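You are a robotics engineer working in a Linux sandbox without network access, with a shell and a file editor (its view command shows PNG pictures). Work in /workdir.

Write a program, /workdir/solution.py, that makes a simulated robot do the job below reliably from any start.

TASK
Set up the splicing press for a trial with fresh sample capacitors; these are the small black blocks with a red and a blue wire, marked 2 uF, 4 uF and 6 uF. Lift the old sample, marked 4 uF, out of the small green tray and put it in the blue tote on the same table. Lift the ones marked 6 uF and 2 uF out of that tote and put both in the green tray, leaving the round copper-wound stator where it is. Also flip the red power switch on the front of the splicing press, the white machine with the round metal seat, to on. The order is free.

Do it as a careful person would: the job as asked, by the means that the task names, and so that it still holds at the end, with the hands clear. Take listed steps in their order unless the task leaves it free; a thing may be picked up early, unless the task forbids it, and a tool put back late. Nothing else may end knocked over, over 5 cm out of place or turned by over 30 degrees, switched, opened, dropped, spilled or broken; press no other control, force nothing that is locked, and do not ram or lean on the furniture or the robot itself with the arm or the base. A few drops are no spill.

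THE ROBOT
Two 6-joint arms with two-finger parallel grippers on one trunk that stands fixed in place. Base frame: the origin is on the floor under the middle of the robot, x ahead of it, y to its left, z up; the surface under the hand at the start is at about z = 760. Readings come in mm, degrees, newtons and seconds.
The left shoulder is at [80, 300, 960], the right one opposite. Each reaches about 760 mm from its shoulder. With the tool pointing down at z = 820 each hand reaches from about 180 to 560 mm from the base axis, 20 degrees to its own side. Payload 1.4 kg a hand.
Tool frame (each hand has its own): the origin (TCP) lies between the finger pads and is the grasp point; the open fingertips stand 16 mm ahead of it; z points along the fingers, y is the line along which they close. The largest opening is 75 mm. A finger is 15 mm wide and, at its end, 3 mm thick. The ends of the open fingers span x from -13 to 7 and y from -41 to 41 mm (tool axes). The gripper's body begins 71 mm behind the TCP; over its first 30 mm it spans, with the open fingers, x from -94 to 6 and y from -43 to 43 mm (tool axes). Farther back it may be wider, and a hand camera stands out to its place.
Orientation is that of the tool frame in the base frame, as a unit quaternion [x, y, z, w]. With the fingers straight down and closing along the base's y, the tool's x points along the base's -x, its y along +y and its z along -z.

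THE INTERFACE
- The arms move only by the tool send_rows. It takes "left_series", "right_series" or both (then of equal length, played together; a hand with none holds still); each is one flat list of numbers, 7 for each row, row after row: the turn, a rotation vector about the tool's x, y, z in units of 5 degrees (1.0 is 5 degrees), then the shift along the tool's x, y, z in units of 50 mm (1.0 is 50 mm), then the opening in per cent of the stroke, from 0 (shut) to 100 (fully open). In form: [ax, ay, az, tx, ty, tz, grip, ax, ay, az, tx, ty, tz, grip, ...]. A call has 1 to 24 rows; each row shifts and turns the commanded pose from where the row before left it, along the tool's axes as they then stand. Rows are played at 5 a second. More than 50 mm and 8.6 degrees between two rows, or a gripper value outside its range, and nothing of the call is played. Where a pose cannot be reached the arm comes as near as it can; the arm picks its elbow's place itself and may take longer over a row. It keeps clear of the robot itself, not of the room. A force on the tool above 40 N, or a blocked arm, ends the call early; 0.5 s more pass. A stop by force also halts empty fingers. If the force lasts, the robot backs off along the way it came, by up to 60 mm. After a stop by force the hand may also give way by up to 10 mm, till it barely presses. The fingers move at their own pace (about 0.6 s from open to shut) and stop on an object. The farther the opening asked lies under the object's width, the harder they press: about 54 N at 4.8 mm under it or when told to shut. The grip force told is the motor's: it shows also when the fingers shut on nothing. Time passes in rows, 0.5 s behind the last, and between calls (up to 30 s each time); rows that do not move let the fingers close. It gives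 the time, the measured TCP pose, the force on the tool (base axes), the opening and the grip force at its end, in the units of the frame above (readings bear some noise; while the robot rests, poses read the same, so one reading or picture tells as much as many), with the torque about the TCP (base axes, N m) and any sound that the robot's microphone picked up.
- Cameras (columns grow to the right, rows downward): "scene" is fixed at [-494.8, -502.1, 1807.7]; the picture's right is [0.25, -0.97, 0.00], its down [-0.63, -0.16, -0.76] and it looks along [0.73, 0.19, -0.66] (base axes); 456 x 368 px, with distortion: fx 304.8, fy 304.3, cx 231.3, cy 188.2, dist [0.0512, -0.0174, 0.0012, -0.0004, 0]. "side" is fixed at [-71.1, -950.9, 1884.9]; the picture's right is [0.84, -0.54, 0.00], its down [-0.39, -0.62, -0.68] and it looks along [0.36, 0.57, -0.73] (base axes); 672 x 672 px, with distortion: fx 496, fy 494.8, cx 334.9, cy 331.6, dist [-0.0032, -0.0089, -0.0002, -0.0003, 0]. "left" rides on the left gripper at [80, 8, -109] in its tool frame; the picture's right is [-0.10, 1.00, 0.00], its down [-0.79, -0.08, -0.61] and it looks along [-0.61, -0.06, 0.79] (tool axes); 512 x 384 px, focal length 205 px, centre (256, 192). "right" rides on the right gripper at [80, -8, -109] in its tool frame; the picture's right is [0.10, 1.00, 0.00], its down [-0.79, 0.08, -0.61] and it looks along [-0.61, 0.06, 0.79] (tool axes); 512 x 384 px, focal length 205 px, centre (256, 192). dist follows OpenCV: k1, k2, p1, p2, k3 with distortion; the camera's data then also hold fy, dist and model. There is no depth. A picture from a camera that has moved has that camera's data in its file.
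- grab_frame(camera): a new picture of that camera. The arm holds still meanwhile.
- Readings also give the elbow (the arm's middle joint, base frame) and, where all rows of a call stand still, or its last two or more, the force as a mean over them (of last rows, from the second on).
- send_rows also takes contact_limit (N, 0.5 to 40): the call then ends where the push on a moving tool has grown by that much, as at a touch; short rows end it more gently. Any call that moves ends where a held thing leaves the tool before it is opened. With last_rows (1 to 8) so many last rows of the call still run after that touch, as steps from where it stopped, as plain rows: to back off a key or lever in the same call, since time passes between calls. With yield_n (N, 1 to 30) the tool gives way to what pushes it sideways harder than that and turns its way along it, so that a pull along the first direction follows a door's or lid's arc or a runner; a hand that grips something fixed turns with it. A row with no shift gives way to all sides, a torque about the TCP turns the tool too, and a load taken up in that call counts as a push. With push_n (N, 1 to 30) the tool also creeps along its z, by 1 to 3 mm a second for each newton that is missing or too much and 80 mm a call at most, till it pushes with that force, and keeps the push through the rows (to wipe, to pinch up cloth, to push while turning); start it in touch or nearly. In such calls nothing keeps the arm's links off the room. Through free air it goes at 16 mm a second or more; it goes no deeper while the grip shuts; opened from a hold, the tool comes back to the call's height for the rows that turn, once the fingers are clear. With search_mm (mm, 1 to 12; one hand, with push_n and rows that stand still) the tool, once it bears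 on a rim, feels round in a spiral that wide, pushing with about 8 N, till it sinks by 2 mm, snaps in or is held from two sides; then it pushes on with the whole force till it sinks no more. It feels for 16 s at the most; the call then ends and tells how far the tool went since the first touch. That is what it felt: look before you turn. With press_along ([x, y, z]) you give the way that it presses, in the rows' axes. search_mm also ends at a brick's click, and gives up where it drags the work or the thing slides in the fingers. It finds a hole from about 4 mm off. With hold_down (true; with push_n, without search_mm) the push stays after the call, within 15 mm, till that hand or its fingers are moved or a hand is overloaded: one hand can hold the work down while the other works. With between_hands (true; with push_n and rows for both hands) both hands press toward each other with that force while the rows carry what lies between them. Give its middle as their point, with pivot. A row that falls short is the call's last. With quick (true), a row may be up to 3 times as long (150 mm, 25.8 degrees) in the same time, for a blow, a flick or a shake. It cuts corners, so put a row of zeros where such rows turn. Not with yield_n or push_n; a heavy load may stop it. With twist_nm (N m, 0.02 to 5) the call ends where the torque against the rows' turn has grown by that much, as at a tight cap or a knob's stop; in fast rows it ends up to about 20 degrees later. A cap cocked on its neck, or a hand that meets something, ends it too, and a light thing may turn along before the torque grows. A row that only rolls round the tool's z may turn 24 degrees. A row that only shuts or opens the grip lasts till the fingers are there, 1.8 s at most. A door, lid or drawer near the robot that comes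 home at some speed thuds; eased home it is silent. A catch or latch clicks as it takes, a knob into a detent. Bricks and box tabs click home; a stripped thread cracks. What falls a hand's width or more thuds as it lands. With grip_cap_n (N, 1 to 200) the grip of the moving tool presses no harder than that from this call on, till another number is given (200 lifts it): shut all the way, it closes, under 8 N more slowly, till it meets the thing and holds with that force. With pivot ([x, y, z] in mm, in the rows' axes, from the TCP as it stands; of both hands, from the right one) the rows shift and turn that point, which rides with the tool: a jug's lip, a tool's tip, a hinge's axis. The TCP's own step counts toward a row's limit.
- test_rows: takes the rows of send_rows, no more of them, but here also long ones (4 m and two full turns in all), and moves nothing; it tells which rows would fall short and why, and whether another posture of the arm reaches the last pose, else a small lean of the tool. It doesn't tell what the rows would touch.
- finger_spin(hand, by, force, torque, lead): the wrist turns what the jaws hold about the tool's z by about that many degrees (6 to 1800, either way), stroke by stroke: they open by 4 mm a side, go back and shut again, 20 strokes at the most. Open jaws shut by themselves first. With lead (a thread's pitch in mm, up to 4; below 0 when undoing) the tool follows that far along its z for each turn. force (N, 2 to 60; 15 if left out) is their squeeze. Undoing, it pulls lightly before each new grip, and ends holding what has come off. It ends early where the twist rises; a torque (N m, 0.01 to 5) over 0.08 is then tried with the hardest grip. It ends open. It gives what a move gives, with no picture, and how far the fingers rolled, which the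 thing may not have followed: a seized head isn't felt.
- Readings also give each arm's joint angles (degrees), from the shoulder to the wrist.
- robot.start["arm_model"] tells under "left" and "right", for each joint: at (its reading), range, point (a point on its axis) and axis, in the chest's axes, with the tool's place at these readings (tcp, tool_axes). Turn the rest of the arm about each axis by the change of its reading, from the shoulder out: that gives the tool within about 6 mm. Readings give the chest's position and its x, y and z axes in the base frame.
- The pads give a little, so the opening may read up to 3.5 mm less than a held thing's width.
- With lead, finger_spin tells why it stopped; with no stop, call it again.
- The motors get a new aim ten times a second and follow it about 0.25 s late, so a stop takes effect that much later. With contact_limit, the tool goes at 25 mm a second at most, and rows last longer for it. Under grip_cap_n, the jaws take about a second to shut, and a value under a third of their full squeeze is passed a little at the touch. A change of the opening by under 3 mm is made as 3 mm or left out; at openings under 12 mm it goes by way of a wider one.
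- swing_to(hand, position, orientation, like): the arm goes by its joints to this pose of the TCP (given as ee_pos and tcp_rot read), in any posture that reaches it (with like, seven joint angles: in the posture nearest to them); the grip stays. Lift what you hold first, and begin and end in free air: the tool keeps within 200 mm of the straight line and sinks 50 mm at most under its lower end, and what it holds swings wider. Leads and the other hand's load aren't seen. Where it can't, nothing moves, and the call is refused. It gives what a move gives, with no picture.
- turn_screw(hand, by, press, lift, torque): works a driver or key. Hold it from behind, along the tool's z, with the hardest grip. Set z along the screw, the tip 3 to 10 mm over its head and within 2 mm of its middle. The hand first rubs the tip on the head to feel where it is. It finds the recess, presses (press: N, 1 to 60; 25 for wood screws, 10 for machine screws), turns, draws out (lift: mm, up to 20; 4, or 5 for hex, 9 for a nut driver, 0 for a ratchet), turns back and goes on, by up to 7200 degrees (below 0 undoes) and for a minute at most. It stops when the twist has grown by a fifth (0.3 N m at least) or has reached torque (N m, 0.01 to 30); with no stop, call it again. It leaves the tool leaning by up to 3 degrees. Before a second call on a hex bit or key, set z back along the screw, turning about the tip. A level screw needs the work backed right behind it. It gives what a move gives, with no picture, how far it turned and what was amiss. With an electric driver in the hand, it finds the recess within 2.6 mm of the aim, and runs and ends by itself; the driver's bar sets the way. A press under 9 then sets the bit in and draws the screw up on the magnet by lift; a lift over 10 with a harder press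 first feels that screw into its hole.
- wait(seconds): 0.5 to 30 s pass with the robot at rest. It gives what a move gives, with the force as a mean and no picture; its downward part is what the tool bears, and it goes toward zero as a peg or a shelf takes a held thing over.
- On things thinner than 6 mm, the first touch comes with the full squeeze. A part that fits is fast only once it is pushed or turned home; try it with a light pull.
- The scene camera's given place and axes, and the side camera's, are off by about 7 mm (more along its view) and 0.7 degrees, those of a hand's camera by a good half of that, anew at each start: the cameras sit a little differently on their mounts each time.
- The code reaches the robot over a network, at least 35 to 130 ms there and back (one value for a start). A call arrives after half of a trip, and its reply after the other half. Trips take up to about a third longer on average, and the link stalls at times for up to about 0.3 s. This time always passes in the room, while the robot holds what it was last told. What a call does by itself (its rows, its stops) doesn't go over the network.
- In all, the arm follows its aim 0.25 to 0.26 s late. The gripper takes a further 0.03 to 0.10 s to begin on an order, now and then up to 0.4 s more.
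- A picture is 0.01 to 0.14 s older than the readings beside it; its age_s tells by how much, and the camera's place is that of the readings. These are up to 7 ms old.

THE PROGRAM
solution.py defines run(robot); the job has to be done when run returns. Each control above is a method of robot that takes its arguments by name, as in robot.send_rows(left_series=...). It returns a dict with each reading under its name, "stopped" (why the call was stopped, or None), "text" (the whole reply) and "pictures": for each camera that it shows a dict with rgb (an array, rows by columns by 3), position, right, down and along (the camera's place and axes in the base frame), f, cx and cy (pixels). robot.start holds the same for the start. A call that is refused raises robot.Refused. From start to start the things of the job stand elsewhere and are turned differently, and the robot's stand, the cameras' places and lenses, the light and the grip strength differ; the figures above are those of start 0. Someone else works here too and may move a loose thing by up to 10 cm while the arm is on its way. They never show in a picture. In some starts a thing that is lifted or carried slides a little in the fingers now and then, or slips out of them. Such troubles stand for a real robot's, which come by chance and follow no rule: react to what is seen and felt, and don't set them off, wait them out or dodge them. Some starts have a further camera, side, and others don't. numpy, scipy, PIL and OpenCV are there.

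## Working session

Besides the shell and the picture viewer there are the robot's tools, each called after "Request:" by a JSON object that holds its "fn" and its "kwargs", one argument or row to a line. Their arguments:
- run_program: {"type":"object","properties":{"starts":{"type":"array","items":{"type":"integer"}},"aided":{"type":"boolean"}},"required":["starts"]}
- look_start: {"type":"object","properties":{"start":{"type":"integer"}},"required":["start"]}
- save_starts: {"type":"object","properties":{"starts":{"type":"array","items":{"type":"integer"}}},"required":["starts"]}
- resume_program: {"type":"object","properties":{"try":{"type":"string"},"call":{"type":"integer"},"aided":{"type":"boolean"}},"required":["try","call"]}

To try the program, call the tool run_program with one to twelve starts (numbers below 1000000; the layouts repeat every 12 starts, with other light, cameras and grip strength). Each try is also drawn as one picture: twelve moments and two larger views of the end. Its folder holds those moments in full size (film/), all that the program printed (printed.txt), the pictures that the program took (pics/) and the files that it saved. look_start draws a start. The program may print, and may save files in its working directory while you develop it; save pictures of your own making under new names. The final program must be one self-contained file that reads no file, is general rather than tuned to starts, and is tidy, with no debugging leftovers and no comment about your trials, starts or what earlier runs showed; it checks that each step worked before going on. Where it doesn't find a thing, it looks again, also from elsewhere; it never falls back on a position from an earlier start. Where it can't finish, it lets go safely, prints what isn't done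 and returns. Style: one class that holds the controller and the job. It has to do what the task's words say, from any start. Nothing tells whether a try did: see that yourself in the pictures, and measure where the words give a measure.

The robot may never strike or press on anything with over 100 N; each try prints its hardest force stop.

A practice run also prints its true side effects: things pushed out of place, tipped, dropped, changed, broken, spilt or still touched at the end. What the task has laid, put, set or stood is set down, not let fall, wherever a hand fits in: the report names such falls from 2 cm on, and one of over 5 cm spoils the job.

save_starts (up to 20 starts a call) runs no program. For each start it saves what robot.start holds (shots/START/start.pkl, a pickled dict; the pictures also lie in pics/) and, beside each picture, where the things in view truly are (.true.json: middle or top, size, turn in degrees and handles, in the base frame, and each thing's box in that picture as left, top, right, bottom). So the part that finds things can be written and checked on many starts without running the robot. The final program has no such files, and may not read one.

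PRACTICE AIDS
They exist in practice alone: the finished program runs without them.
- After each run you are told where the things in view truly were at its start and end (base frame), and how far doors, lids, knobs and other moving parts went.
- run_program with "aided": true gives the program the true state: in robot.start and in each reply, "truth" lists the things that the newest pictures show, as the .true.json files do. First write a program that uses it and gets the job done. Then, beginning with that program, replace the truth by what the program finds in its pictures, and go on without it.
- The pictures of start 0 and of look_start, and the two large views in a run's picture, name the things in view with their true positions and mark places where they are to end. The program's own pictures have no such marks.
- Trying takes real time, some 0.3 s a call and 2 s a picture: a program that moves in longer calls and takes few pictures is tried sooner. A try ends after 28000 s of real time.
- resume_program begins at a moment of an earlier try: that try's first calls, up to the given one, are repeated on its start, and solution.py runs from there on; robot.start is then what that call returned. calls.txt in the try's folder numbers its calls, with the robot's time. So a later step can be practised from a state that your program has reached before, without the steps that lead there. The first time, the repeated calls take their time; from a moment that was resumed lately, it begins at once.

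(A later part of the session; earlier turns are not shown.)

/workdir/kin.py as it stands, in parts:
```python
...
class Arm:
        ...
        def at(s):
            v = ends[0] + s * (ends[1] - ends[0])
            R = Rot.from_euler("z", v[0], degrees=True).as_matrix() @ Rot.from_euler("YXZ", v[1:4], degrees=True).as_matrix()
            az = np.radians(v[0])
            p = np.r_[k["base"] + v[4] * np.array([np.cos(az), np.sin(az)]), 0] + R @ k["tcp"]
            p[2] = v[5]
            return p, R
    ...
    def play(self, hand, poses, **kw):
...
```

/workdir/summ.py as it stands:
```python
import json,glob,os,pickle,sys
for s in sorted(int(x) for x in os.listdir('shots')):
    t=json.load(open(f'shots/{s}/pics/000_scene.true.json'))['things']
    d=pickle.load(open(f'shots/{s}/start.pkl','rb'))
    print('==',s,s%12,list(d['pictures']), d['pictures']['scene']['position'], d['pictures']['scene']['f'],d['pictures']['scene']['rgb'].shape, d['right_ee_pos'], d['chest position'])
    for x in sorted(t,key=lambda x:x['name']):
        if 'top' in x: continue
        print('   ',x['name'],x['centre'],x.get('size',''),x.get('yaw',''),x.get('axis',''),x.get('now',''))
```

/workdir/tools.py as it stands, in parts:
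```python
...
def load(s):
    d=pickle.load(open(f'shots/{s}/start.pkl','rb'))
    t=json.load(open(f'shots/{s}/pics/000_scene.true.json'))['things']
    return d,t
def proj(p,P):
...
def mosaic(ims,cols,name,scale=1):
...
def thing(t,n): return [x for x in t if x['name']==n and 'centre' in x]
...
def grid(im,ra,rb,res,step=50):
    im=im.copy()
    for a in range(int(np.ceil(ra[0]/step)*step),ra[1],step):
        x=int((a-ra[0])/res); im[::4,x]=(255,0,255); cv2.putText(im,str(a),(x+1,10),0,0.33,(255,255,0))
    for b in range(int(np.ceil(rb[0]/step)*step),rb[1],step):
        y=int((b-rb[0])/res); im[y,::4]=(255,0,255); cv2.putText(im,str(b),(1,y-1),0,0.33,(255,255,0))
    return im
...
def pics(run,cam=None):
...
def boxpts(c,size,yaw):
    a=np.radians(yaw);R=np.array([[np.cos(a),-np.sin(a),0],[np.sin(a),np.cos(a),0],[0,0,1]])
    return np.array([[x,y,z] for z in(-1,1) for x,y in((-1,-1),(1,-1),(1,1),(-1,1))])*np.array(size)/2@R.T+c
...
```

View /workdir/v/a.png

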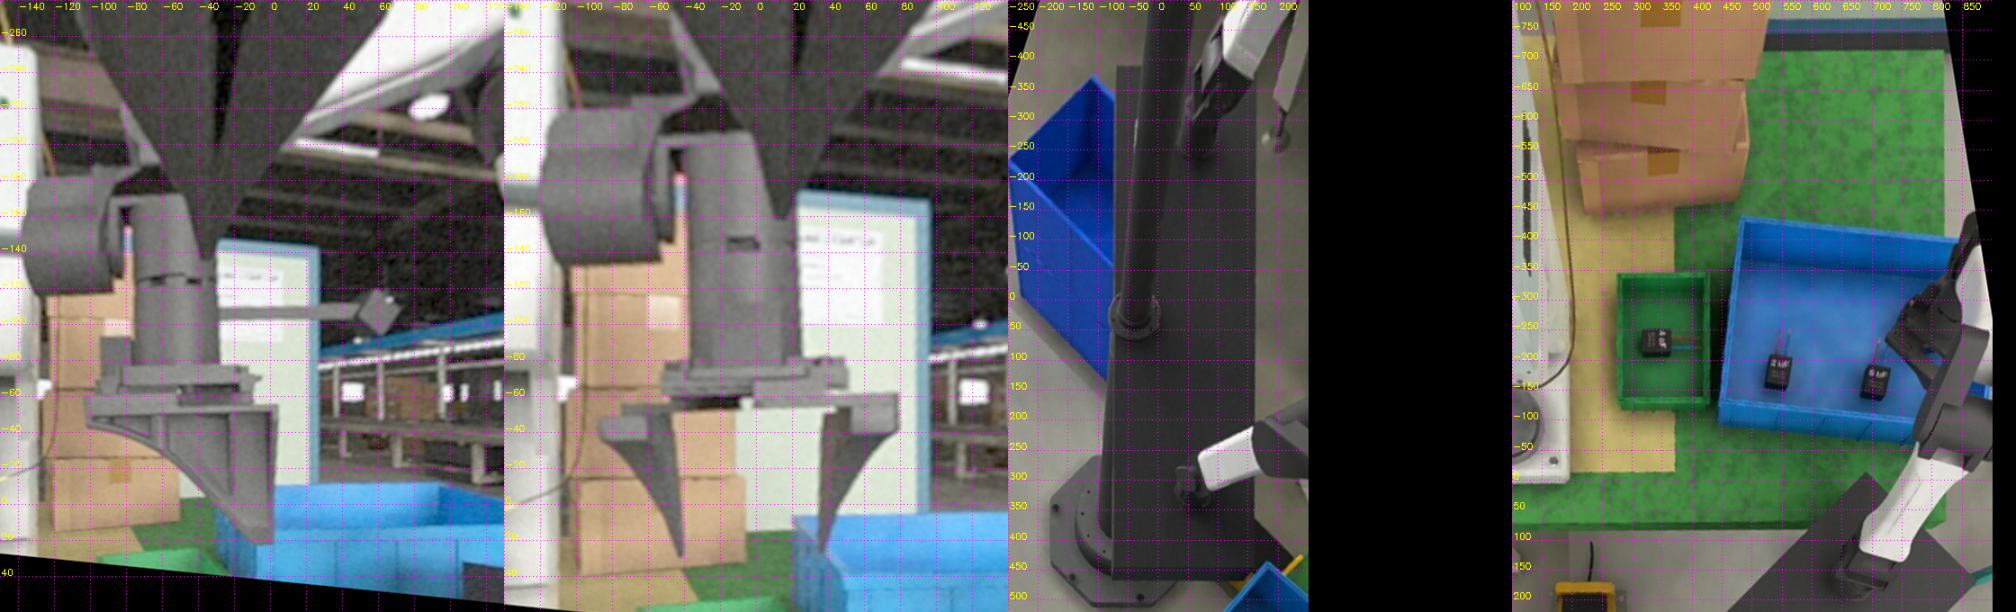

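Request:
{"fn": "save_starts", "kwargs": {
  "starts": [20,21,22,23,24,25,26,27,28,29,30,31,39,43,51,55,63,75]
}}

```text
shots/20: start.pkl, pics/000_scene.true.json, pics/000_right.true.json, pics/000_left.true.json, pics/000_side.true.json
shots/21: start.pkl, pics/000_scene.true.json, pics/000_right.true.json, pics/000_left.true.json, pics/000_side.true.json
shots/22: start.pkl, pics/000_scene.true.json, pics/000_right.true.json, pics/000_left.true.json, pics/000_side.true.json
shots/23: start.pkl, pics/000_scene.true.json, pics/000_right.true.json, pics/000_left.true.json, pics/000_side.true.json
shots/24: start.pkl, pics/000_scene.true.json, pics/000_right.true.json, pics/000_left.true.json, pics/000_side.true.json
shots/25: start.pkl, pics/000_scene.true.json, pics/000_right.true.json, pics/000_left.true.json, pics/000_side.true.json
start 26: the simulator could not run this start; take another
start 27: the simulator could not run this start; take another
shots/28: start.pkl, pics/000_scene.true.json, pics/000_right.true.json, pics/000_left.true.json, pics/000_side.true.json
shots/29: start.pkl, pics/000_scene.true.json, pics/000_right.true.json, pics/000_left.true.json, pics/000_side.true.json
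shots/30: start.pkl, pics/000_scene.true.json, pics/000_right.true.json, pics/000_left.true.json, pics/000_side.true.json
start 31: the simulator could not run this start; take another
start 39: the simulator could not run this start; take another
start 43: the simulator could not run this start; take another
start 51: the simulator could not run this start; take another
start 55: the simulator could not run this start; take another
start 63: the simulator could not run this start; take another
start 75: the simulator could not run this start; take another
```

```bash
cd /workdir; python3 summ.py | grep -A9 -E "^== [0-9]+ 3 " | head -12; python3 - <<'E'
from tools import *
H=[np.zeros((400,400),np.float32) for _ in range(2)]
noside=[]
for s in sorted(int(x) for x in os.listdir('shots')):
    d,t=load(s)
    if 'side' not in d['pictures']: noside.append(s)
    tr=[x for x in t if x['name']=='green pass tray' and 'top' in x][0]
    B=boxpts(tr['top'][:2]+[785],[200,140,50],tr['yaw'])
    for c,p in d['pictures'].items():
        if c=='left' or ((B-p['position'])@p['along']).min()<30: continue
        f=cv2.GaussianBlur(p['rgb'].astype(np.float32),(0,0),.8)
        m=np.zeros(f.shape[:2],np.uint8); cv2.fillConvexPoly(m,cv2.convexHull(proj(p,B).astype(np.int32)),1)
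        k=np.ones((31,31) if c=='right' else (17,17))
        g=cv2.erode(((f[...,1]>1.3*f[...,0])&(f[...,1]>1.3*f[...,2])&(f[...,1]>25)).astype(np.uint8),np.ones((3,3)))>0
        for h,mm in zip(H,(cv2.erode(m,k)>0,(cv2.dilate(m,k)==0)&(cv2.dilate(m,np.ones((101,101)))>0))):
            x=f[mm&g]
            if len(x)>30: np.add.at(h,((x[:,2]/x[:,1]*500).astype(int),(x[:,0]/x[:,1]*500).astype(int)),1/len(x))
H=[np.clip(np.sqrt(cv2.GaussianBlur(h,(0,0),1.5)/0.004),0,1) for h in H]
im=(255*np.dstack([H[0],H[1],H[1]])).astype(np.uint8)
mosaic([grid(im,(0,80),(0,80),.2,10)],1,'v/a.png')
print(noside)
E
```

```text
[]
```

View /workdir/v/a.png

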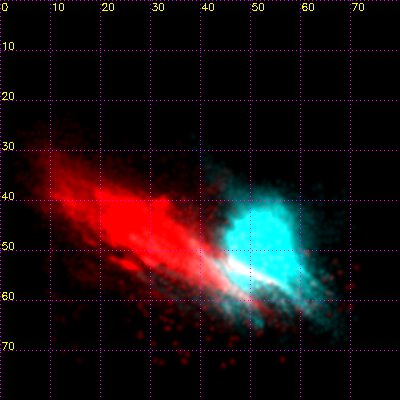

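```bash
cd /workdir; mkdir -p src; cat > src/a_head.py <<'E'
"""Exchange the sample capacitors at the splicing press and switch the press on.

Lengths are in mm and angles in degrees. A pose is a 4 x 4 matrix in the base frame. A "read" pose is
what the motors report; all other poses are true ones, after the calibration that the pictures give.
"""
import itertools

import cv2
import numpy as np
from scipy.spatial.transform import Rotation


class SplicerSetup:
    """The controller and the job."""

    TABLE = 760.0
    FLOOR = 764.0  # inside the tote and the tray
    CARRY_Z = 928.0
    CARRIER = "right"

    # Length, width and height of each crate, and how far its rim stands out.
    CRATES = {"tote": (400.0, 280.0, 110.0, 4.5), "tray": (200.0, 140.0, 50.0, 2.0)}
    STATOR_RADIUS, STATOR_HEIGHT = 46.0, 56.0

    # A capacitor's frame: the origin in the middle of its block, the wires along +y, the mark on +z.
    BLOCK = np.array([38.0, 48.0, 26.0])
    WIRES = ((0.0, 50.0, 4.0), (20.0, 52.0, 4.0))
    RESTS = ((0, 0), (0, 90), (90, 0))  # turns about x and y that lay it flat, on its side, on its end
    STROKES = {
        2: [[(-14.2, 11.0), (-13.2, 13.2), (-11.2, 13.6), (-9.2, 13.0), (-8.6, 11.0), (-9.6, 9.0), (-13.0, 6.2),
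             (-14.2, 4.0), (-8.2, 4.0)]],
        4: [[(-9.6, 3.8), (-9.6, 13.6), (-14.6, 6.4), (-7.8, 6.4)]],
        6: [[(-8.8, 12.4), (-11.0, 13.6), (-13.2, 12.4), (-14.0, 8.6), (-13.4, 5.0), (-11.0, 3.8), (-9.0, 4.8),
             (-8.5, 6.8), (-9.2, 8.9), (-11.0, 9.6), (-13.6, 8.0)]],
        "uF": [[(-0.8, 10.8), (-0.8, 5.2), (1.0, 3.8), (4.0, 5.6)], [(4.2, 10.8), (4.2, 3.8)],
               [(8.4, 3.8), (8.4, 13.4), (14.4, 13.4)], [(8.4, 8.4), (14.0, 8.4)]],
    }

    # The press's frame: the origin on the switch's hinge, x to the right along the panel, y into it.
    # Its parts are boxes, given by middle and size.
    DISPLAY = ((75.0, 2.0, 70.0), (96.0, 3.0, 34.0))
    SWITCH_PLATE = ((0.0, 2.0, 0.0), (22.0, 4.0, 36.0))
    STICKER = ((75.0, 48.0, -115.0), (76.0, 0.2, 72.0))
    BUTTONS = {"green": ((65.0, -6.0, 0.0), (22.0, 12.0, 22.0)), "black": ((135.0, -6.0, 0.0), (22.0, 12.0, 22.0))}
    LEVER = ((0.0, -17.0, 0.0), (14.0, 34.0, 7.0))
    LEVER_DIP = 25.0  # below level when off, as far above it when on
    PRESS_BODY = (((75, 148, 35), (224, 292, 195)), ((75, 115, -125), (150, 140, 130)),
                  ((75, 220, -250), (170, 170, 390)), ((75, 150, -455), (205, 310, 60)))
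    ROBOT_BODY = (((40, 0, 870), (250, 930, 50)), ((-50, 0, 1300), (70, 70, 820)))

    FINGERTIP = np.array([-3.0, 0.0, 16.0])
    FINGER_APEX = np.array([6.0, 0.0, 16.0])  # the corner of the shut fingers that their camera sees
    PAD = np.array([-6.0, 0.0, 7.0])
    STROKE = 75.0

    # What the pictures refine, each with its spread before any picture: joint offsets and sag of an
    # arm, the turn and shift of its foot and of its camera's mount, the play in one picture, and places.
    SPREADS = {
        "joints": [0.7, 0.7, 0.7, 2.0, 2.0, 2.0, 0.5],
        "foot": [0.7, 0.7, 0.3, 2.0, 2.0, 3.0],
        "mount": [0.4, 0.4, 0.4, 2.5, 2.5, 2.5],
        "play": [0.4, 0.4, 0.4, 1.2, 1.2, 1.2],
        "tote": [20.0, 20.0, 0.3, 4.0],
        "tray": [20.0, 20.0, 0.3, 8.0],
        "press": [30.0, 30.0, 20.0, 15.0],
    }

    class Trouble(Exception):
        """A step did not work; the job goes on with a fresh look."""

    def __init__(self, robot):
        self.robot = robot
        self.state = dict(robot.start)
        hands = ("left", "right")
        self.links = {hand: self.measure_links(hand) for hand in hands}
        self.aim = {hand: self.read_pose(hand) for hand in hands}
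        self.bias = {hand: np.zeros(3) for hand in hands}
        self.opening = {hand: self.STROKE for hand in hands}
        self.mount = {}
        self.index, self.estimate, spreads = {}, np.zeros(0), []
        for key in [*itertools.product(("joints", "foot", "mount"), hands), "play", "tote", "tray", "press"]:
            spread = self.SPREADS[key if isinstance(key, str) else key[0]]
            self.index[key] = np.arange(len(spreads), len(spreads) + len(spread))
            spreads += spread
        self.estimate = np.zeros(len(spreads))
        self.covariance = np.diag(np.square(spreads))
        self.found = set()
        self.stator = None
        self.parts = []
        self.load = None
        self.switched_on = False

    # ---------------------------------------------------------------- geometry

    @staticmethod
    def turn(axes, angles):
        return Rotation.from_euler(axes, angles, degrees=True).as_matrix()

    @staticmethod
    def frame(position=(0.0, 0.0, 0.0), rotation=np.eye(3)):
        shape = np.broadcast_shapes(np.shape(position)[:-1], np.shape(rotation)[:-2])
        pose = np.zeros(shape + (4, 4))
        pose[..., :3, :3], pose[..., :3, 3], pose[..., 3, 3] = rotation, position, 1.0
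        return pose

    @staticmethod
    def apply(pose, points):
        """Carry points out of a frame, or out of each of a stack of frames."""
        origin = pose[..., :3, 3] if np.ndim(points) == 1 else pose[..., None, :3, 3]
        return np.asarray(points, float) @ np.swapaxes(pose[..., :3, :3], -1, -2) + origin

    def shifted(self, pose, shift):
        return self.frame(pose[..., :3, 3] + shift, pose[..., :3, :3])

    def twisted(self, pose, twist):
        """Turn a pose about its origin by a rotation vector and shift it."""
        rotation = Rotation.from_rotvec(twist[..., :3], degrees=True).as_matrix()
        return self.frame(pose[..., :3, 3] + twist[..., 3:], rotation @ pose[..., :3, :3])

    @staticmethod
    def gap(a, b):
        """The distance and the angle between two poses."""
        cosine = (np.sum(a[..., :3, :3] * b[..., :3, :3], axis=(-1, -2)) - 1) / 2
        return np.linalg.norm(a[..., :3, 3] - b[..., :3, 3], axis=-1), np.degrees(np.arccos(np.clip(cosine, -1, 1)))

    @staticmethod
    def box(middle, size, counts=(2, 2, 2)):
        """A lattice of points that fills a box."""
        return np.array(list(itertools.product(*[np.linspace(-0.5, 0.5, n) for n in counts]))) * size + middle

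    @staticmethod
    def cylinder(middle, size, axis):
        angles = np.linspace(0, 2 * np.pi, 16, endpoint=False)
        points = np.array([(np.cos(a), np.sin(a), end) for a in angles for end in (-1, 1)])
        return np.roll(points, axis - 2, axis=1) * size / 2 + middle

    def finger(self, side, width, count=2):
        """Points on one finger, which is a wedge, in the tool frame."""
        tip = self.box((-3, 1.5, 16), (20, 3, 0), (count, 2, 1))
        root = np.linspace([(-94, 0, -50), (-94, 34, -50)], [(7, 0, -68), (7, 22, -68)], count).reshape(-1, 3)
        points = np.linspace(tip, root, count).reshape(-1, 3)
        return (points + (0, width / 2, 0)) * (1, side, 1)

    def part_points(self):
        return np.vstack([self.box((0, 0, 0), self.BLOCK, (3, 4, 2)), self.box(*self.WIRES, (2, 5, 1))])

E
cat > src/b_kin.py <<'E'
    # ---------------------------------------------------------------- the arms and their calibration

    def measure_links(self, hand):
        model = self.state["arm_model"][hand]
        point = np.array(model["point"]) + self.state["chest position"]
        tcp = np.array(model["tcp"]) + self.state["chest position"]
        tool = np.array(model["tool_axes"])
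        forearm = point[4] - point[3]
        return {
            "foot": np.r_[point[0][:2], point[1][2]],
            "shoulder": np.linalg.norm((point[1] - point[0])[:2]),
            "upper": np.linalg.norm(point[3] - point[1]),
            "fore": np.linalg.norm(forearm),
            "crook": model["at"][1] + model["at"][3] - np.degrees(np.arccos(forearm[2] / np.linalg.norm(forearm))),
            "wrist": abs((point[5] - point[4]) @ np.cross(model["axis"][4], model["axis"][5])),
            "tcp": np.array([(tcp - point[6]) @ tool[0], 0.0, (tcp - point[5]) @ tool[2]]),
            "range": np.array(model["range"])[[0, 1, 3, 4, 5, 6]],
            "sign": np.sign(model["axis"][0][2]),
        }

    def posture(self, hand, poses):
        """Inverse kinematics for a pose or a stack of poses."""
        link = self.links[hand]
        upper, fore = link["upper"], link["fore"]
        rotation = poses[..., :3, :3]
        wrist = self.apply(poses, -link["tcp"])
        east, north, rise = np.moveaxis(wrist - link["foot"], -1, 0)
        radius, heading = np.hypot(east, north), np.arctan2(north, east)
        out = np.stack([np.cos(heading), np.sin(heading), 0 * heading], -1)
        up = np.broadcast_to([0.0, 0.0, 1.0], out.shape)
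        side = np.cross(up, out)
        local = np.stack([out, side, up], -2) @ rotation
        pitch = np.arctan2(local[..., 0, 2], local[..., 2, 2]) % (2 * np.pi)
        lean = -np.arcsin(np.clip(local[..., 1, 2], -1, 1))
        roll = np.arctan2(local[..., 1, 0], local[..., 1, 1])
        across = radius - link["shoulder"] - link["wrist"] * np.sin(pitch)
        above = rise - link["wrist"] * np.cos(pitch)
        bend = np.arccos(np.clip((across ** 2 + above ** 2 - upper ** 2 - fore ** 2) / (2 * upper * fore), -1, 1))
        swing = np.arctan2(across, above) - np.arctan2(fore * np.sin(bend), upper + fore * np.cos(bend))
        angles = np.degrees(np.stack([link["sign"] * heading, swing, bend, pitch - swing - bend,
                                      link["sign"] * lean, link["sign"] * roll], -1))
        angles += (0, 0, link["crook"], -link["crook"], 90, 0)

        def slope(angle):
            return np.sin(angle)[..., None] * out + np.cos(angle)[..., None] * up

        shoulder = link["foot"] + link["shoulder"] * out
        points = [link["foot"] + 0 * out, shoulder, shoulder + upper * slope(swing),
                  wrist - link["wrist"] * slope(pitch), wrist, wrist]
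        return {
            "polar": np.stack([np.degrees(heading), radius, poses[..., 2, 3], *np.degrees([pitch, lean, roll])], -1),
            "margin": np.minimum(angles - link["range"][:, 0], link["range"][:, 1] - angles).min(-1),
            "spare": np.sqrt(np.maximum((upper + fore - 4.0) ** 2 - above ** 2, 0)) - across,
            "points": np.stack(points, -2),
            "axes": np.stack([up, side, side, side, slope(pitch - np.pi / 2), rotation[..., 2]], -2),
            "out": out,
        }

    def polar_pose(self, hand, polar):
        """The pose with the wrist at this heading and radius, the TCP at this height, and this pitch, lean, roll."""
        polar = np.asarray(polar, float)
        link = self.links[hand]
        heading = self.turn("zx", polar[..., :2] * (1, 0))
        rotation = heading @ self.turn("YXZ", polar[..., 3:])
        position = link["foot"] + polar[..., 1:2] * heading[..., 0] + rotation @ link["tcp"]
        position[..., 2] = polar[..., 2]
        return self.frame(position, rotation)

    def error_basis(self, hand, read):
        """How the tool turns and shifts with each number of the calibration of joints, foot and play."""
        posture = self.posture(hand, read)
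        axes, points, position = posture["axes"], posture["points"], read[..., None, :3, 3]
        eye = np.broadcast_to(np.eye(3), axes.shape[:-2] + (3, 3))
        joints = np.concatenate([axes, np.radians(np.cross(axes, position - points))], -1)
        sag = joints[..., 1:2, :] * posture["polar"][..., None, 1:2] / 400
        foot = np.concatenate([eye, np.radians(np.cross(eye, position - points[..., :1, :]))], -1)
        shift, spin = np.concatenate([0 * eye, eye], -1), np.concatenate([eye, 0 * eye], -1)
        return np.concatenate([joints, sag, foot, shift, spin, shift], -2)

    def arm_index(self, hand):
        return np.r_[self.index["joints", hand], self.index["foot", hand], self.index["play"]]

    def error(self, hand, read):
        return self.estimate[self.arm_index(hand)] @ self.error_basis(hand, read)

    def read_pose(self, hand):
        return self.frame(self.state[hand + "_ee_pos"], Rotation.from_quat(self.state[hand + "_tcp_rot"]).as_matrix())

    def pose(self, hand):
        read = self.read_pose(hand)
        return self.twisted(read, self.error(hand, read))

    def as_read(self, hand, poses):
        read = poses
        for _ in range(2):
            read = self.twisted(poses, -self.error(hand, read))
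        return read

    def place(self, name, estimate=None):
        x, y, z, yaw = (self.estimate if estimate is None else estimate)[self.index[name]]
        cos, sin = np.cos(np.radians(yaw)), np.sin(np.radians(yaw))
        return np.array([[cos, -sin, 0, x], [sin, cos, 0, y], [0, 0, 1, z], [0, 0, 0, 1]])

    def restart(self, name, values):
        """Give part of the estimate new values, with their first spread."""
        index = self.index[name]
        self.estimate[index] = values
        self.covariance[index, :] = self.covariance[:, index] = 0.0
        self.covariance[index, index] = np.square(self.SPREADS[name])

E
cat > src/c_vision.py <<'E'
    # ---------------------------------------------------------------- pictures

    def snap(self, camera):
        """Take a picture; a view holds it with the camera's pose and, for a hand's camera, the hand's."""
        view = dict(self.robot.grab_frame(camera=camera)["pictures"][camera], maps={})
        axes = Rotation.from_matrix(np.column_stack([view["right"], view["down"], view["along"]])).as_matrix()
        view["pose"] = self.frame(view["position"], axes)
        view["image"] = cv2.GaussianBlur(np.asarray(view["rgb"], np.float32), (0, 0), 0.7)
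        view["blind"] = np.zeros(view["image"].shape[:2], bool)
        if camera in self.links:
            read = self.read_pose(camera)
            mount = self.mount.setdefault(camera, np.linalg.inv(read) @ view["pose"])
            read = view["pose"] @ np.linalg.inv(mount)
            view.update(hand=camera, read=read, basis=self.error_basis(camera, read))
            view["tool"], view["pose"] = self.hand_and_camera(view, self.estimate)
            width = self.state[camera + "_width"]
            solids = [self.finger(1, width), self.finger(-1, width), self.box((-44, 0, -100), (100, 92, 64))]
            if camera == self.CARRIER and self.load is not None:
                solids.append(self.apply(self.load, 1.2 * self.part_points()))
            for solid in solids:
                view["blind"] |= self.cover(view, self.apply(view["tool"], solid), 7)
        return view

    def hand_and_camera(self, view, estimate):
        hand = view["hand"]
        tool = self.twisted(view["read"], estimate[self.arm_index(hand)] @ view["basis"])
        return tool, tool @ self.twisted(self.mount[hand], estimate[self.index["mount", hand]])

    @staticmethod
    def project(view, points, pose=None):
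        """The pixels and depths of points; what lies behind the camera gets a pixel far outside."""
        pose = view["pose"] if pose is None else pose
        local = (points - pose[:3, 3]) @ pose[:3, :3]
        depth = local[..., 2]
        plane = local[..., :2] / np.maximum(depth, 1.0)[..., None]
        if "dist" in view:
            square = np.minimum(np.sum(plane ** 2, -1, keepdims=True), 1.5)
            plane = plane * (1 + view["dist"][0] * square + view["dist"][1] * square ** 2)
        pixels = plane * (view["f"], view.get("fy", view["f"])) + (view["cx"] - 0.5, view["cy"] - 0.5)
        return np.where(depth[..., None] > 1.0, np.clip(pixels, -2e4, 2e4), -2e4), depth

    @staticmethod
    def ray(view, pixel):
        """The direction in which a hand's camera sees a pixel."""
        local = np.array([pixel[0] + 0.5 - view["cx"], pixel[1] + 0.5 - view["cy"], view["f"]])
        return view["pose"][:3, :3] @ local / np.linalg.norm(local)

    def cover(self, view, solid, margin=0):
        """The mask of the pixels that a convex solid covers."""
        mask = np.zeros(view["blind"].shape, np.uint8)
        pixels, depth = self.project(view, solid)
        if np.sum(depth > 5) > 2:
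            hull = cv2.convexHull(np.round(pixels[depth > 5]).astype(np.int32))
            cv2.fillConvexPoly(mask, hull, 1)
            cv2.polylines(mask, [hull], True, 1, 2 * margin + 1)
        return mask > 0

    @staticmethod
    def colour(view, name):
        """A map from 0 to 1 of how well each pixel has this look; NaN where the hand is in the way."""
        if name not in view["maps"]:
            red, green, blue = np.moveaxis(view["image"], -1, 0)
            value = view["image"].max(-1)

            def dip(channel, size):
                around = cv2.morphologyEx(cv2.blur(channel, (3, 3)), cv2.MORPH_CLOSE, np.ones((size, size), np.uint8))
                return 1 - (channel + 6) / (around + 6)

            looks = {
                "tote": lambda: 2.0 * (blue - (red + green) / 2) / (blue + 20),
                "tray": lambda: np.minimum(1.3 - 6.2 * (red - 0.6 * blue) / (green + 1),
                                           6.0 * (green - blue) / (green + 10) - 0.4),
                "grey": lambda: 1.25 * dip(value - view["image"].min(-1), 101),
                "dark": lambda: 1.4 * dip(value, 71),
                "red": lambda: 2.0 * (red - np.maximum(1.25 * green, blue)) / (red + 20),
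                "green": lambda: 3.5 * (green - np.maximum(red, blue)) / (green + 20),
                "copper": lambda: np.minimum(6 * (red - 1.3 * green), 4 * (red - 1.7 * blue)) / (red + 20),
                "wire": lambda: 2.5 * red / (red + green + blue + 10) - 0.25,
            }
            view["maps"][name] = np.where(view["blind"], np.nan, np.clip(looks[name](), 0, 1)).astype(np.float32)
        return view["maps"][name]

    @staticmethod
    def sample(image, pixels):
        """Values of a map at pixels; NaN outside it."""
        if pixels.size == 0:
            return np.zeros(pixels.shape[:-1])
        grid = np.asarray(pixels, np.float32).reshape(-1, pixels.shape[-2], 2)
        values = cv2.remap(image, grid, None, cv2.INTER_LINEAR, borderMode=cv2.BORDER_CONSTANT, borderValue=np.nan)
        return values.reshape(pixels.shape[:-1])

    def seen(self, view, look, points):
        return self.sample(self.colour(view, look), self.project(view, points)[0])

    @staticmethod
    def mean(values, otherwise=0.0):
        values = values[np.isfinite(values)]
        return float(values.mean()) if values.size else otherwise

    def walls(self, name):
        """The four walls of a crate as (pose, size)."""
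        length, width, height, rim = self.CRATES[name]
        ends = [((side * (length + rim - 5) / 2, 0), (5 + rim, width + 2 * rim)) for side in (-1, 1)]
        sides = [((0, side * (width + rim - 5) / 2), (length + 2 * rim, 5 + rim)) for side in (-1, 1)]
        return [(self.place(name) @ self.frame((*middle, height / 2)), np.array([*size, height]))
                for middle, size in ends + sides]

    def hidden(self, view, points, crates):
        """Which points lie behind a wall of these crates."""
        behind = np.zeros(len(points), bool)
        for name in self.found.intersection(crates):
            for pose, size in self.walls(name):
                eye = (view["pose"][:3, 3] - pose[:3, 3]) @ pose[:3, :3]
                way = (points - view["pose"][:3, 3]) @ pose[:3, :3] + 1e-9
                first, second = (-size / 2 - eye) / way, (size / 2 - eye) / way
                enter, leave = np.minimum(first, second).max(1), np.maximum(first, second).min(1)
                behind |= (enter < leave) & (enter > 0) & (enter < 0.99)
        return behind

    def outline(self, view, solid, crates=()):
        """Points in plain sight on the outline of a convex solid, with their pixels and outward normals."""
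        pixels, depth = self.project(view, solid)
        solid, pixels, depth = solid[depth > 15], pixels[depth > 15], depth[depth > 15]
        if len(solid) < 3:
            return np.zeros((0, 3)), np.zeros((0, 2)), np.zeros((0, 2))
        first = cv2.convexHull(pixels.astype(np.float32), returnPoints=False)[:, 0]
        second = np.roll(first, -1)
        run = pixels[second] - pixels[first]
        length = np.linalg.norm(run, axis=1) + 1e-6
        spacing = np.clip(length.sum() / 48, 1.0, 10.0)
        along = np.arange(spacing / 2, length.sum(), spacing)
        edge = np.searchsorted(np.cumsum(length), along).clip(0, len(length) - 1)
        share = 1 - (np.cumsum(length)[edge] - along) / length[edge]
        a, b = first[edge], second[edge]
        weight = share * depth[a] / (share * depth[a] + (1 - share) * depth[b])
        points = solid[a] + weight[:, None] * (solid[b] - solid[a])
        spots = pixels[a] + share[:, None] * run[edge]
        normals = (run[:, ::-1] * (1, -1) / length[:, None])[edge]
        flanks = spots[:, None] + np.array([[-4.0], [4.0]]) * normals[:, None]
        free = (self.sample(view["blind"].astype(np.float32), flanks) == 0).all(1) & ~self.hidden(view, points, crates)
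        return points[free], spots[free], normals[free]

    def edges(self, view, look, pixels, normals, reach):
        """For each outline point, how far out along its normal this look ends; NaN where it doesn't."""
        reach = np.broadcast_to(reach, len(pixels))[:, None]
        span = int(np.ceil(reach.max(initial=1))) + 1
        steps = np.arange(-span - 3, span + 4.0)
        profile = self.sample(self.colour(view, look), pixels[:, None] + steps[:, None] * normals[:, None])
        drop = np.lib.stride_tricks.sliding_window_view(profile, 7, axis=1) @ np.array([2, 3, 3, 0, -3, -3, -2]) / 8
        left, middle, right, offsets = drop[:, :-2], drop[:, 1:-1], drop[:, 2:], steps[4:-4]
        peak = (middle >= left) & (middle > right) & (middle > 0.25) & (np.abs(offsets) <= reach)
        best = np.argmax(np.where(peak, middle * (1 - 0.5 * np.abs(offsets) / reach), 0), axis=1)
        rows = np.arange(len(pixels))
        left, middle, right = left[rows, best], middle[rows, best], right[rows, best]
        fine = 0.5 * (right - left) / np.maximum(2 * middle - left - right, 1e-6)
        return np.where(peak[rows, best], offsets[best] + fine, np.nan)

    def fit(self, view, shapes, poses, covariance):
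        """Fit outlines to a picture.

        shapes lists (name, solid, look, crates that may hide it). poses(change) gives the camera's pose and
        each name's frame for a change of the unknowns, whose prior is zero with this covariance. Returns the
        change, its covariance, and for each name how many outline points agree and how many are in sight.
        """
        prior = np.linalg.inv(covariance)
        change, information, tally = np.zeros(len(prior)), prior, {}
        for shrink in (1.0, 0.6, 0.35, 0.2, 0.1, 0.0):
            states = [poses(change + step) for step in np.vstack([0 * change, 0.01 * np.eye(len(change))])]
            camera, frames = states[0]
            slopes, offsets, reaches = [], [], []
            tally = {name: np.zeros(2) for name in frames}
            for name, solid, look, crates in shapes:
                points, pixels, normals = self.outline(dict(view, pose=camera), self.apply(frames[name], solid), crates)
                local = self.apply(np.linalg.inv(frames[name]), points)
                moved = np.array([self.project(view, self.apply(f[name], local), c)[0] for c, f in states])
                slope = np.sum((moved[1:] - moved[0]) * normals, -1).T / 0.01
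                reach = 3.0 + shrink * np.minimum(2.5 * np.sqrt(np.sum(slope @ covariance * slope, 1)), 30.0)
                reach = np.minimum(reach, max(3.0, 0.4 * np.ptp(pixels, axis=0).max()) if len(pixels) else 3.0)
                offset = self.edges(view, look, pixels, normals, reach)
                tally[name] += np.sum(np.abs(offset) < 2.0), len(offset)
                hit = np.isfinite(offset)
                slopes.append(slope[hit]), offsets.append(offset[hit]), reaches.append(reach[hit])
            slope, offset, reach = np.vstack(slopes), np.concatenate(offsets), np.concatenate(reaches)
            step = 0 * change
            for tolerance in (1.0, 0.5, 0.3, 0.3):
                weight = 0.5 / (1 + ((offset - slope @ step) / (tolerance * reach)) ** 2)
                information = prior + slope.T @ (weight[:, None] * slope)
                step = np.linalg.solve(information, slope.T @ (weight * offset) - prior @ change)
            change = change + step
        return change, np.linalg.inv(information), tally

    def lever(self, on):
        return self.box(*self.LEVER) @ self.turn("x", -self.LEVER_DIP if on else self.LEVER_DIP).T

    def shapes(self, name):
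        """What shows of a crate or of the press, in the form that fit takes."""
        if name == "press":
            return [(name, self.box(*self.DISPLAY), "dark", ()), (name, self.box(*self.SWITCH_PLATE), "dark", ()),
                    (name, self.cylinder(*self.BUTTONS["green"], 1), "green", ()),
                    (name, self.box(*self.STICKER), "tote", ())]
        length, width, height, rim = self.CRATES[name]
        solid = np.vstack([self.box((0, 0, 0), (length, width, 0), (9, 7, 1)),
                           self.box((0, 0, height - 3), (length + 2 * rim, width + 2 * rim, 6), (9, 7, 2))])
        return [(name, solid, name, set(self.CRATES) - {name})]

    def register(self, view, names):
        """Refine the hand's calibration and the places of these things by a picture.

        Returns the names of the things that are not where they were expected; then nothing is changed.
        """
        self.restart("play", 0.0)
        index = np.r_[self.arm_index(view["hand"]), self.index["mount", view["hand"]],
                      np.concatenate([self.index[name] for name in names])]

        def poses(change):
            estimate = self.estimate.copy()
            estimate[index] += change
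            return self.hand_and_camera(view, estimate)[1], {name: self.place(name, estimate) for name in names}

        before = self.covariance[np.ix_(index, index)]
        shapes = [shape for name in names for shape in self.shapes(name)]
        change, after, view["tally"] = self.fit(view, shapes, poses, before)
        missed = [name for name, (agree, count) in view["tally"].items() if count >= 12 and agree < 0.5 * count]
        if not missed:
            gain = self.covariance[:, index] @ np.linalg.inv(before)
            self.estimate += gain @ change
            self.covariance += gain @ (after - before) @ gain.T
        view["tool"], view["pose"] = self.hand_and_camera(view, self.estimate)
        return missed

    def calibrate_mount(self, views):
        """Correct the camera's place on the hand by where it sees the tip of the shut fingers."""
        view, hand = views[0], views[0]["hand"]
        index = self.index["mount", hand]

        def pixels(points, change=0.0):
            return self.project(view, points, self.twisted(self.mount[hand], self.estimate[index] + change))[0]

        shifts = self.box((0, 0, 0), (32, 32, 0), (65, 65, 1))[:, None, :2]
        score = 0.0
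        for side in (-1, 1):
            flank = pixels(self.FINGER_APEX + np.linspace((0, 1.5 * side, -1), (0, 9.5 * side, -36), 16))
            normal = (flank[-1] - flank[0])[::-1] * (1, -1) / np.linalg.norm(flank[-1] - flank[0])
            steps = [self.sample(channel, flank + shifts + normal) - self.sample(channel, flank + shifts - normal)
                     for each in views for channel in cv2.split(each["image"])]
            score = score + np.log(np.mean(np.abs(steps), axis=0) + 4).mean(1)
        slope = np.array([pixels(self.FINGER_APEX, step) - pixels(self.FINGER_APEX) for step in 0.1 * np.eye(6)]).T / 0.1
        shared = self.covariance[:, index] @ slope.T
        gain = shared @ np.linalg.inv(slope @ shared[index] + np.eye(2))
        self.estimate += gain @ shifts[np.argmax(score), 0]
        self.covariance -= gain @ shared.T

E
cat > src/d_find.py <<'E'
    # ---------------------------------------------------------------- finding things

    def search_crate(self, name, views):
        """Search the table within the arm's reach for the footprint that shows most of a crate's colour."""
        length, width, height, _ = self.CRATES[name]
        cell = 8.0
        axis = np.arange(-840, 840.1, cell)
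        foot = self.links[self.CARRIER]["foot"]
        x, y = np.meshgrid(foot[0] + axis, foot[1] + axis)
        layers = []
        for z in (self.TABLE + 5, self.TABLE + height - 5):
            points = np.stack([x, y, np.full_like(x, z)], -1)
            looks = np.array([self.seen(view, name, points) for view in views])
            for look, view in zip(looks, views):
                look[self.hidden(view, points.reshape(-1, 3), set(self.CRATES) - {name}).reshape(x.shape)] = np.nan
            weights = np.array([1.0 if "hand" in view else 0.5 for view in views])[:, None, None] * np.isfinite(looks)
            layers.append(np.nansum((looks - 0.5) * weights, 0) / (weights.sum(0) + 0.3))
        evidence = np.minimum(*layers).astype(np.float32)
        half = int(np.hypot(length, width) / 2 / cell) + 3
        u, v = np.meshgrid(*[cell * np.arange(-half, half + 1)] * 2)
        best = (-1.0, None)
        for yaw in np.arange(0.0, 180.0, 4.0):
            cos, sin = np.cos(np.radians(yaw)), np.sin(np.radians(yaw))
            outside = np.maximum(np.abs(u * cos + v * sin) - length / 2, np.abs(v * cos - u * sin) - width / 2)
            footprint = np.clip(0.5 - outside / cell, 0, 1)
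            score = cv2.filter2D(evidence, -1, footprint / footprint.sum(), borderType=cv2.BORDER_CONSTANT)
            spot = np.argmax(score)
            if score.flat[spot] > best[0]:
                best = (score.flat[spot], (x.flat[spot], y.flat[spot], self.TABLE, yaw))
        if best[0] < 0.05:
            self.found.discard(name)
            raise self.Trouble(f"the {name} is not in sight")
        self.restart(name, best[1])
        self.found.add(name)

    def look(self):
        """Take a picture with the carrying hand and bring the crates and the stator up to date."""
        view = self.snap(self.CARRIER)
        missed = self.register(view, self.CRATES)
        if missed:
            raise self.Trouble(f"the {missed[0]} is not where it was")
        self.find_stator([view])
        return view

    def find_stator(self, views):
        """Find the disc in the tote that is rich in copper; keep its last place if it doesn't show."""
        length, width = self.CRATES["tote"][:2]
        counts = (int(length / 3), int(width / 3), 1)
        level = self.FLOOR - self.TABLE + self.STATOR_HEIGHT - 8
        points = self.apply(self.place("tote"), self.box((0, 0, level), (length, width, 0), counts))
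        disc = cv2.getStructuringElement(cv2.MORPH_ELLIPSE, (29, 29)).astype(np.float32)
        best = 0.7
        for view in views:
            plain = ~self.hidden(view, points, ["tote"])
            copper, other = (cv2.filter2D(np.nan_to_num(values * plain).reshape(counts[:2]), -1, disc / disc.sum(),
                                          borderType=cv2.BORDER_CONSTANT).ravel()
                             for values in (self.seen(view, "copper", points), 1 - self.seen(view, "tote", points)))
            score = np.where(copper > 0.1, other + copper, 0)
            if score.max() > best:
                best, self.stator = score.max(), np.r_[points[np.argmax(score), :2], self.FLOOR + self.STATOR_HEIGHT / 2]

    def crate_at(self, point, margin=0.0):
        for name in self.found.intersection(self.CRATES):
            local = self.apply(np.linalg.inv(self.place(name)), point)
            if np.all(np.abs(local[..., :2]) < np.array(self.CRATES[name][:2]) / 2 - margin):
                return name
        return None

    def ground(self, point):
        return self.FLOOR if self.crate_at(point) else self.TABLE

    def block_match(self, view, pose):
        """How much greyer the picture is inside a block's outline than around it, and how much of it shows."""
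        _, pixels, normals = self.outline(view, self.apply(pose, self.box((0, 0, 0), self.BLOCK)), self.CRATES)
        if len(pixels) < 16:
            return 0.0, 0.0
        grey, middle = self.colour(view, "grey"), pixels.mean(0)
        inside = self.sample(grey, np.vstack([pixels - 2 * normals, (pixels + middle) / 2]))
        return self.mean(inside) - self.mean(self.sample(grey, pixels + 2.5 * normals), 1.0), len(pixels) / 48

    def fit_block(self, view, pose, spread):
        """Move a block's pose, within this spread of turn and shift, until its outline fits the picture."""
        shapes = [("block", self.box((0, 0, 0), self.BLOCK), "grey", self.CRATES)]
        change, _, tally = self.fit(view, shapes, lambda twist: (view["pose"], {"block": self.twisted(pose, twist)}),
                                    np.diag(np.square(spread)))
        pose = self.twisted(pose, change)
        match, shown = self.block_match(view, pose)
        return {"pose": pose, "match": match, "shown": shown, "agree": tally["block"][0] / max(tally["block"][1], 1)}

    def block_at(self, view, pixel):
        """The best fitting block round a pixel, in any of the ways in which it can rest."""
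        eye, ray = view["pose"][:3, 3], self.ray(view, pixel)
        fits = []
        for rest in self.RESTS:
            lying = self.turn("xy", rest)
            half = np.abs(lying[2]) @ self.BLOCK / 2
            height = self.ground(eye + ray * (self.FLOOR + half - eye[2]) / ray[2]) + half
            poses = [self.frame(eye + ray * (height - eye[2]) / ray[2], self.turn("z", yaw) @ lying)
                     for yaw in range(0, 180, 15)]
            matches = [self.block_match(view, pose)[0] for pose in poses]
            if max(matches) < 0.2:
                break
            for pose in (poses[np.argmax(matches)], poses[np.argmax(matches) - 6]):
                fits.append(self.fit_block(view, pose, (0.3, 0.3, 10, 5, 5, 1.0)))
                fits[-1]["score"] = fits[-1]["match"] + 0.5 * fits[-1]["agree"] - 0.05 * any(rest)
                self.read_mark(view, fits[-1])
                fits[-1]["score"] += 0.2 * fits[-1]["marked"]
            if any(fit["marked"] and fit["agree"] > 0.7 for fit in fits):
                break
        return max(fits, key=lambda fit: fit["score"], default=None)

    def mark_image(self, digit, blur):
        """The mark as it shows on a block, at two pixels a mm."""
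        image = np.zeros((36, 72), np.uint8)
        for stroke in self.STROKES[digit] + self.STROKES["uF"]:
            points = (np.array(stroke) * (1, -1) + (18, 18)) * 2 - 0.5
            cv2.polylines(image, [np.round(16 * points).astype(np.int32)], False, 255, 3, cv2.LINE_AA, 4)
        return cv2.GaussianBlur(image.astype(np.float32), (0, 0), sigmaX=blur[0], sigmaY=blur[1])

    def read_mark(self, view, part):
        """Look for the mark on a block; turn its pose so that it reads upright, and give its number if plain."""
        part.update(marked=False, number=None)
        if part["pose"][2, 2] < 0.7:
            return
        x, y = np.meshgrid(np.arange(-21.75, 22, 0.5), np.arange(22.75, -5, -0.5))
        face = np.stack([x, y, np.full_like(x, self.BLOCK[2] / 2)], -1)
        white = np.where(view["blind"], np.nan, np.min(view["rgb"], axis=-1)).astype(np.float32)
        best = 0.6
        for pose in [part["pose"] @ self.frame(rotation=self.turn("z", yaw)) for yaw in (0, 180)]:
            pixels = self.project(view, self.apply(pose, face))[0]
            patch = self.sample(white, pixels)
            if np.isnan(patch[10:46, 8:80]).mean() > 0.1:
                continue
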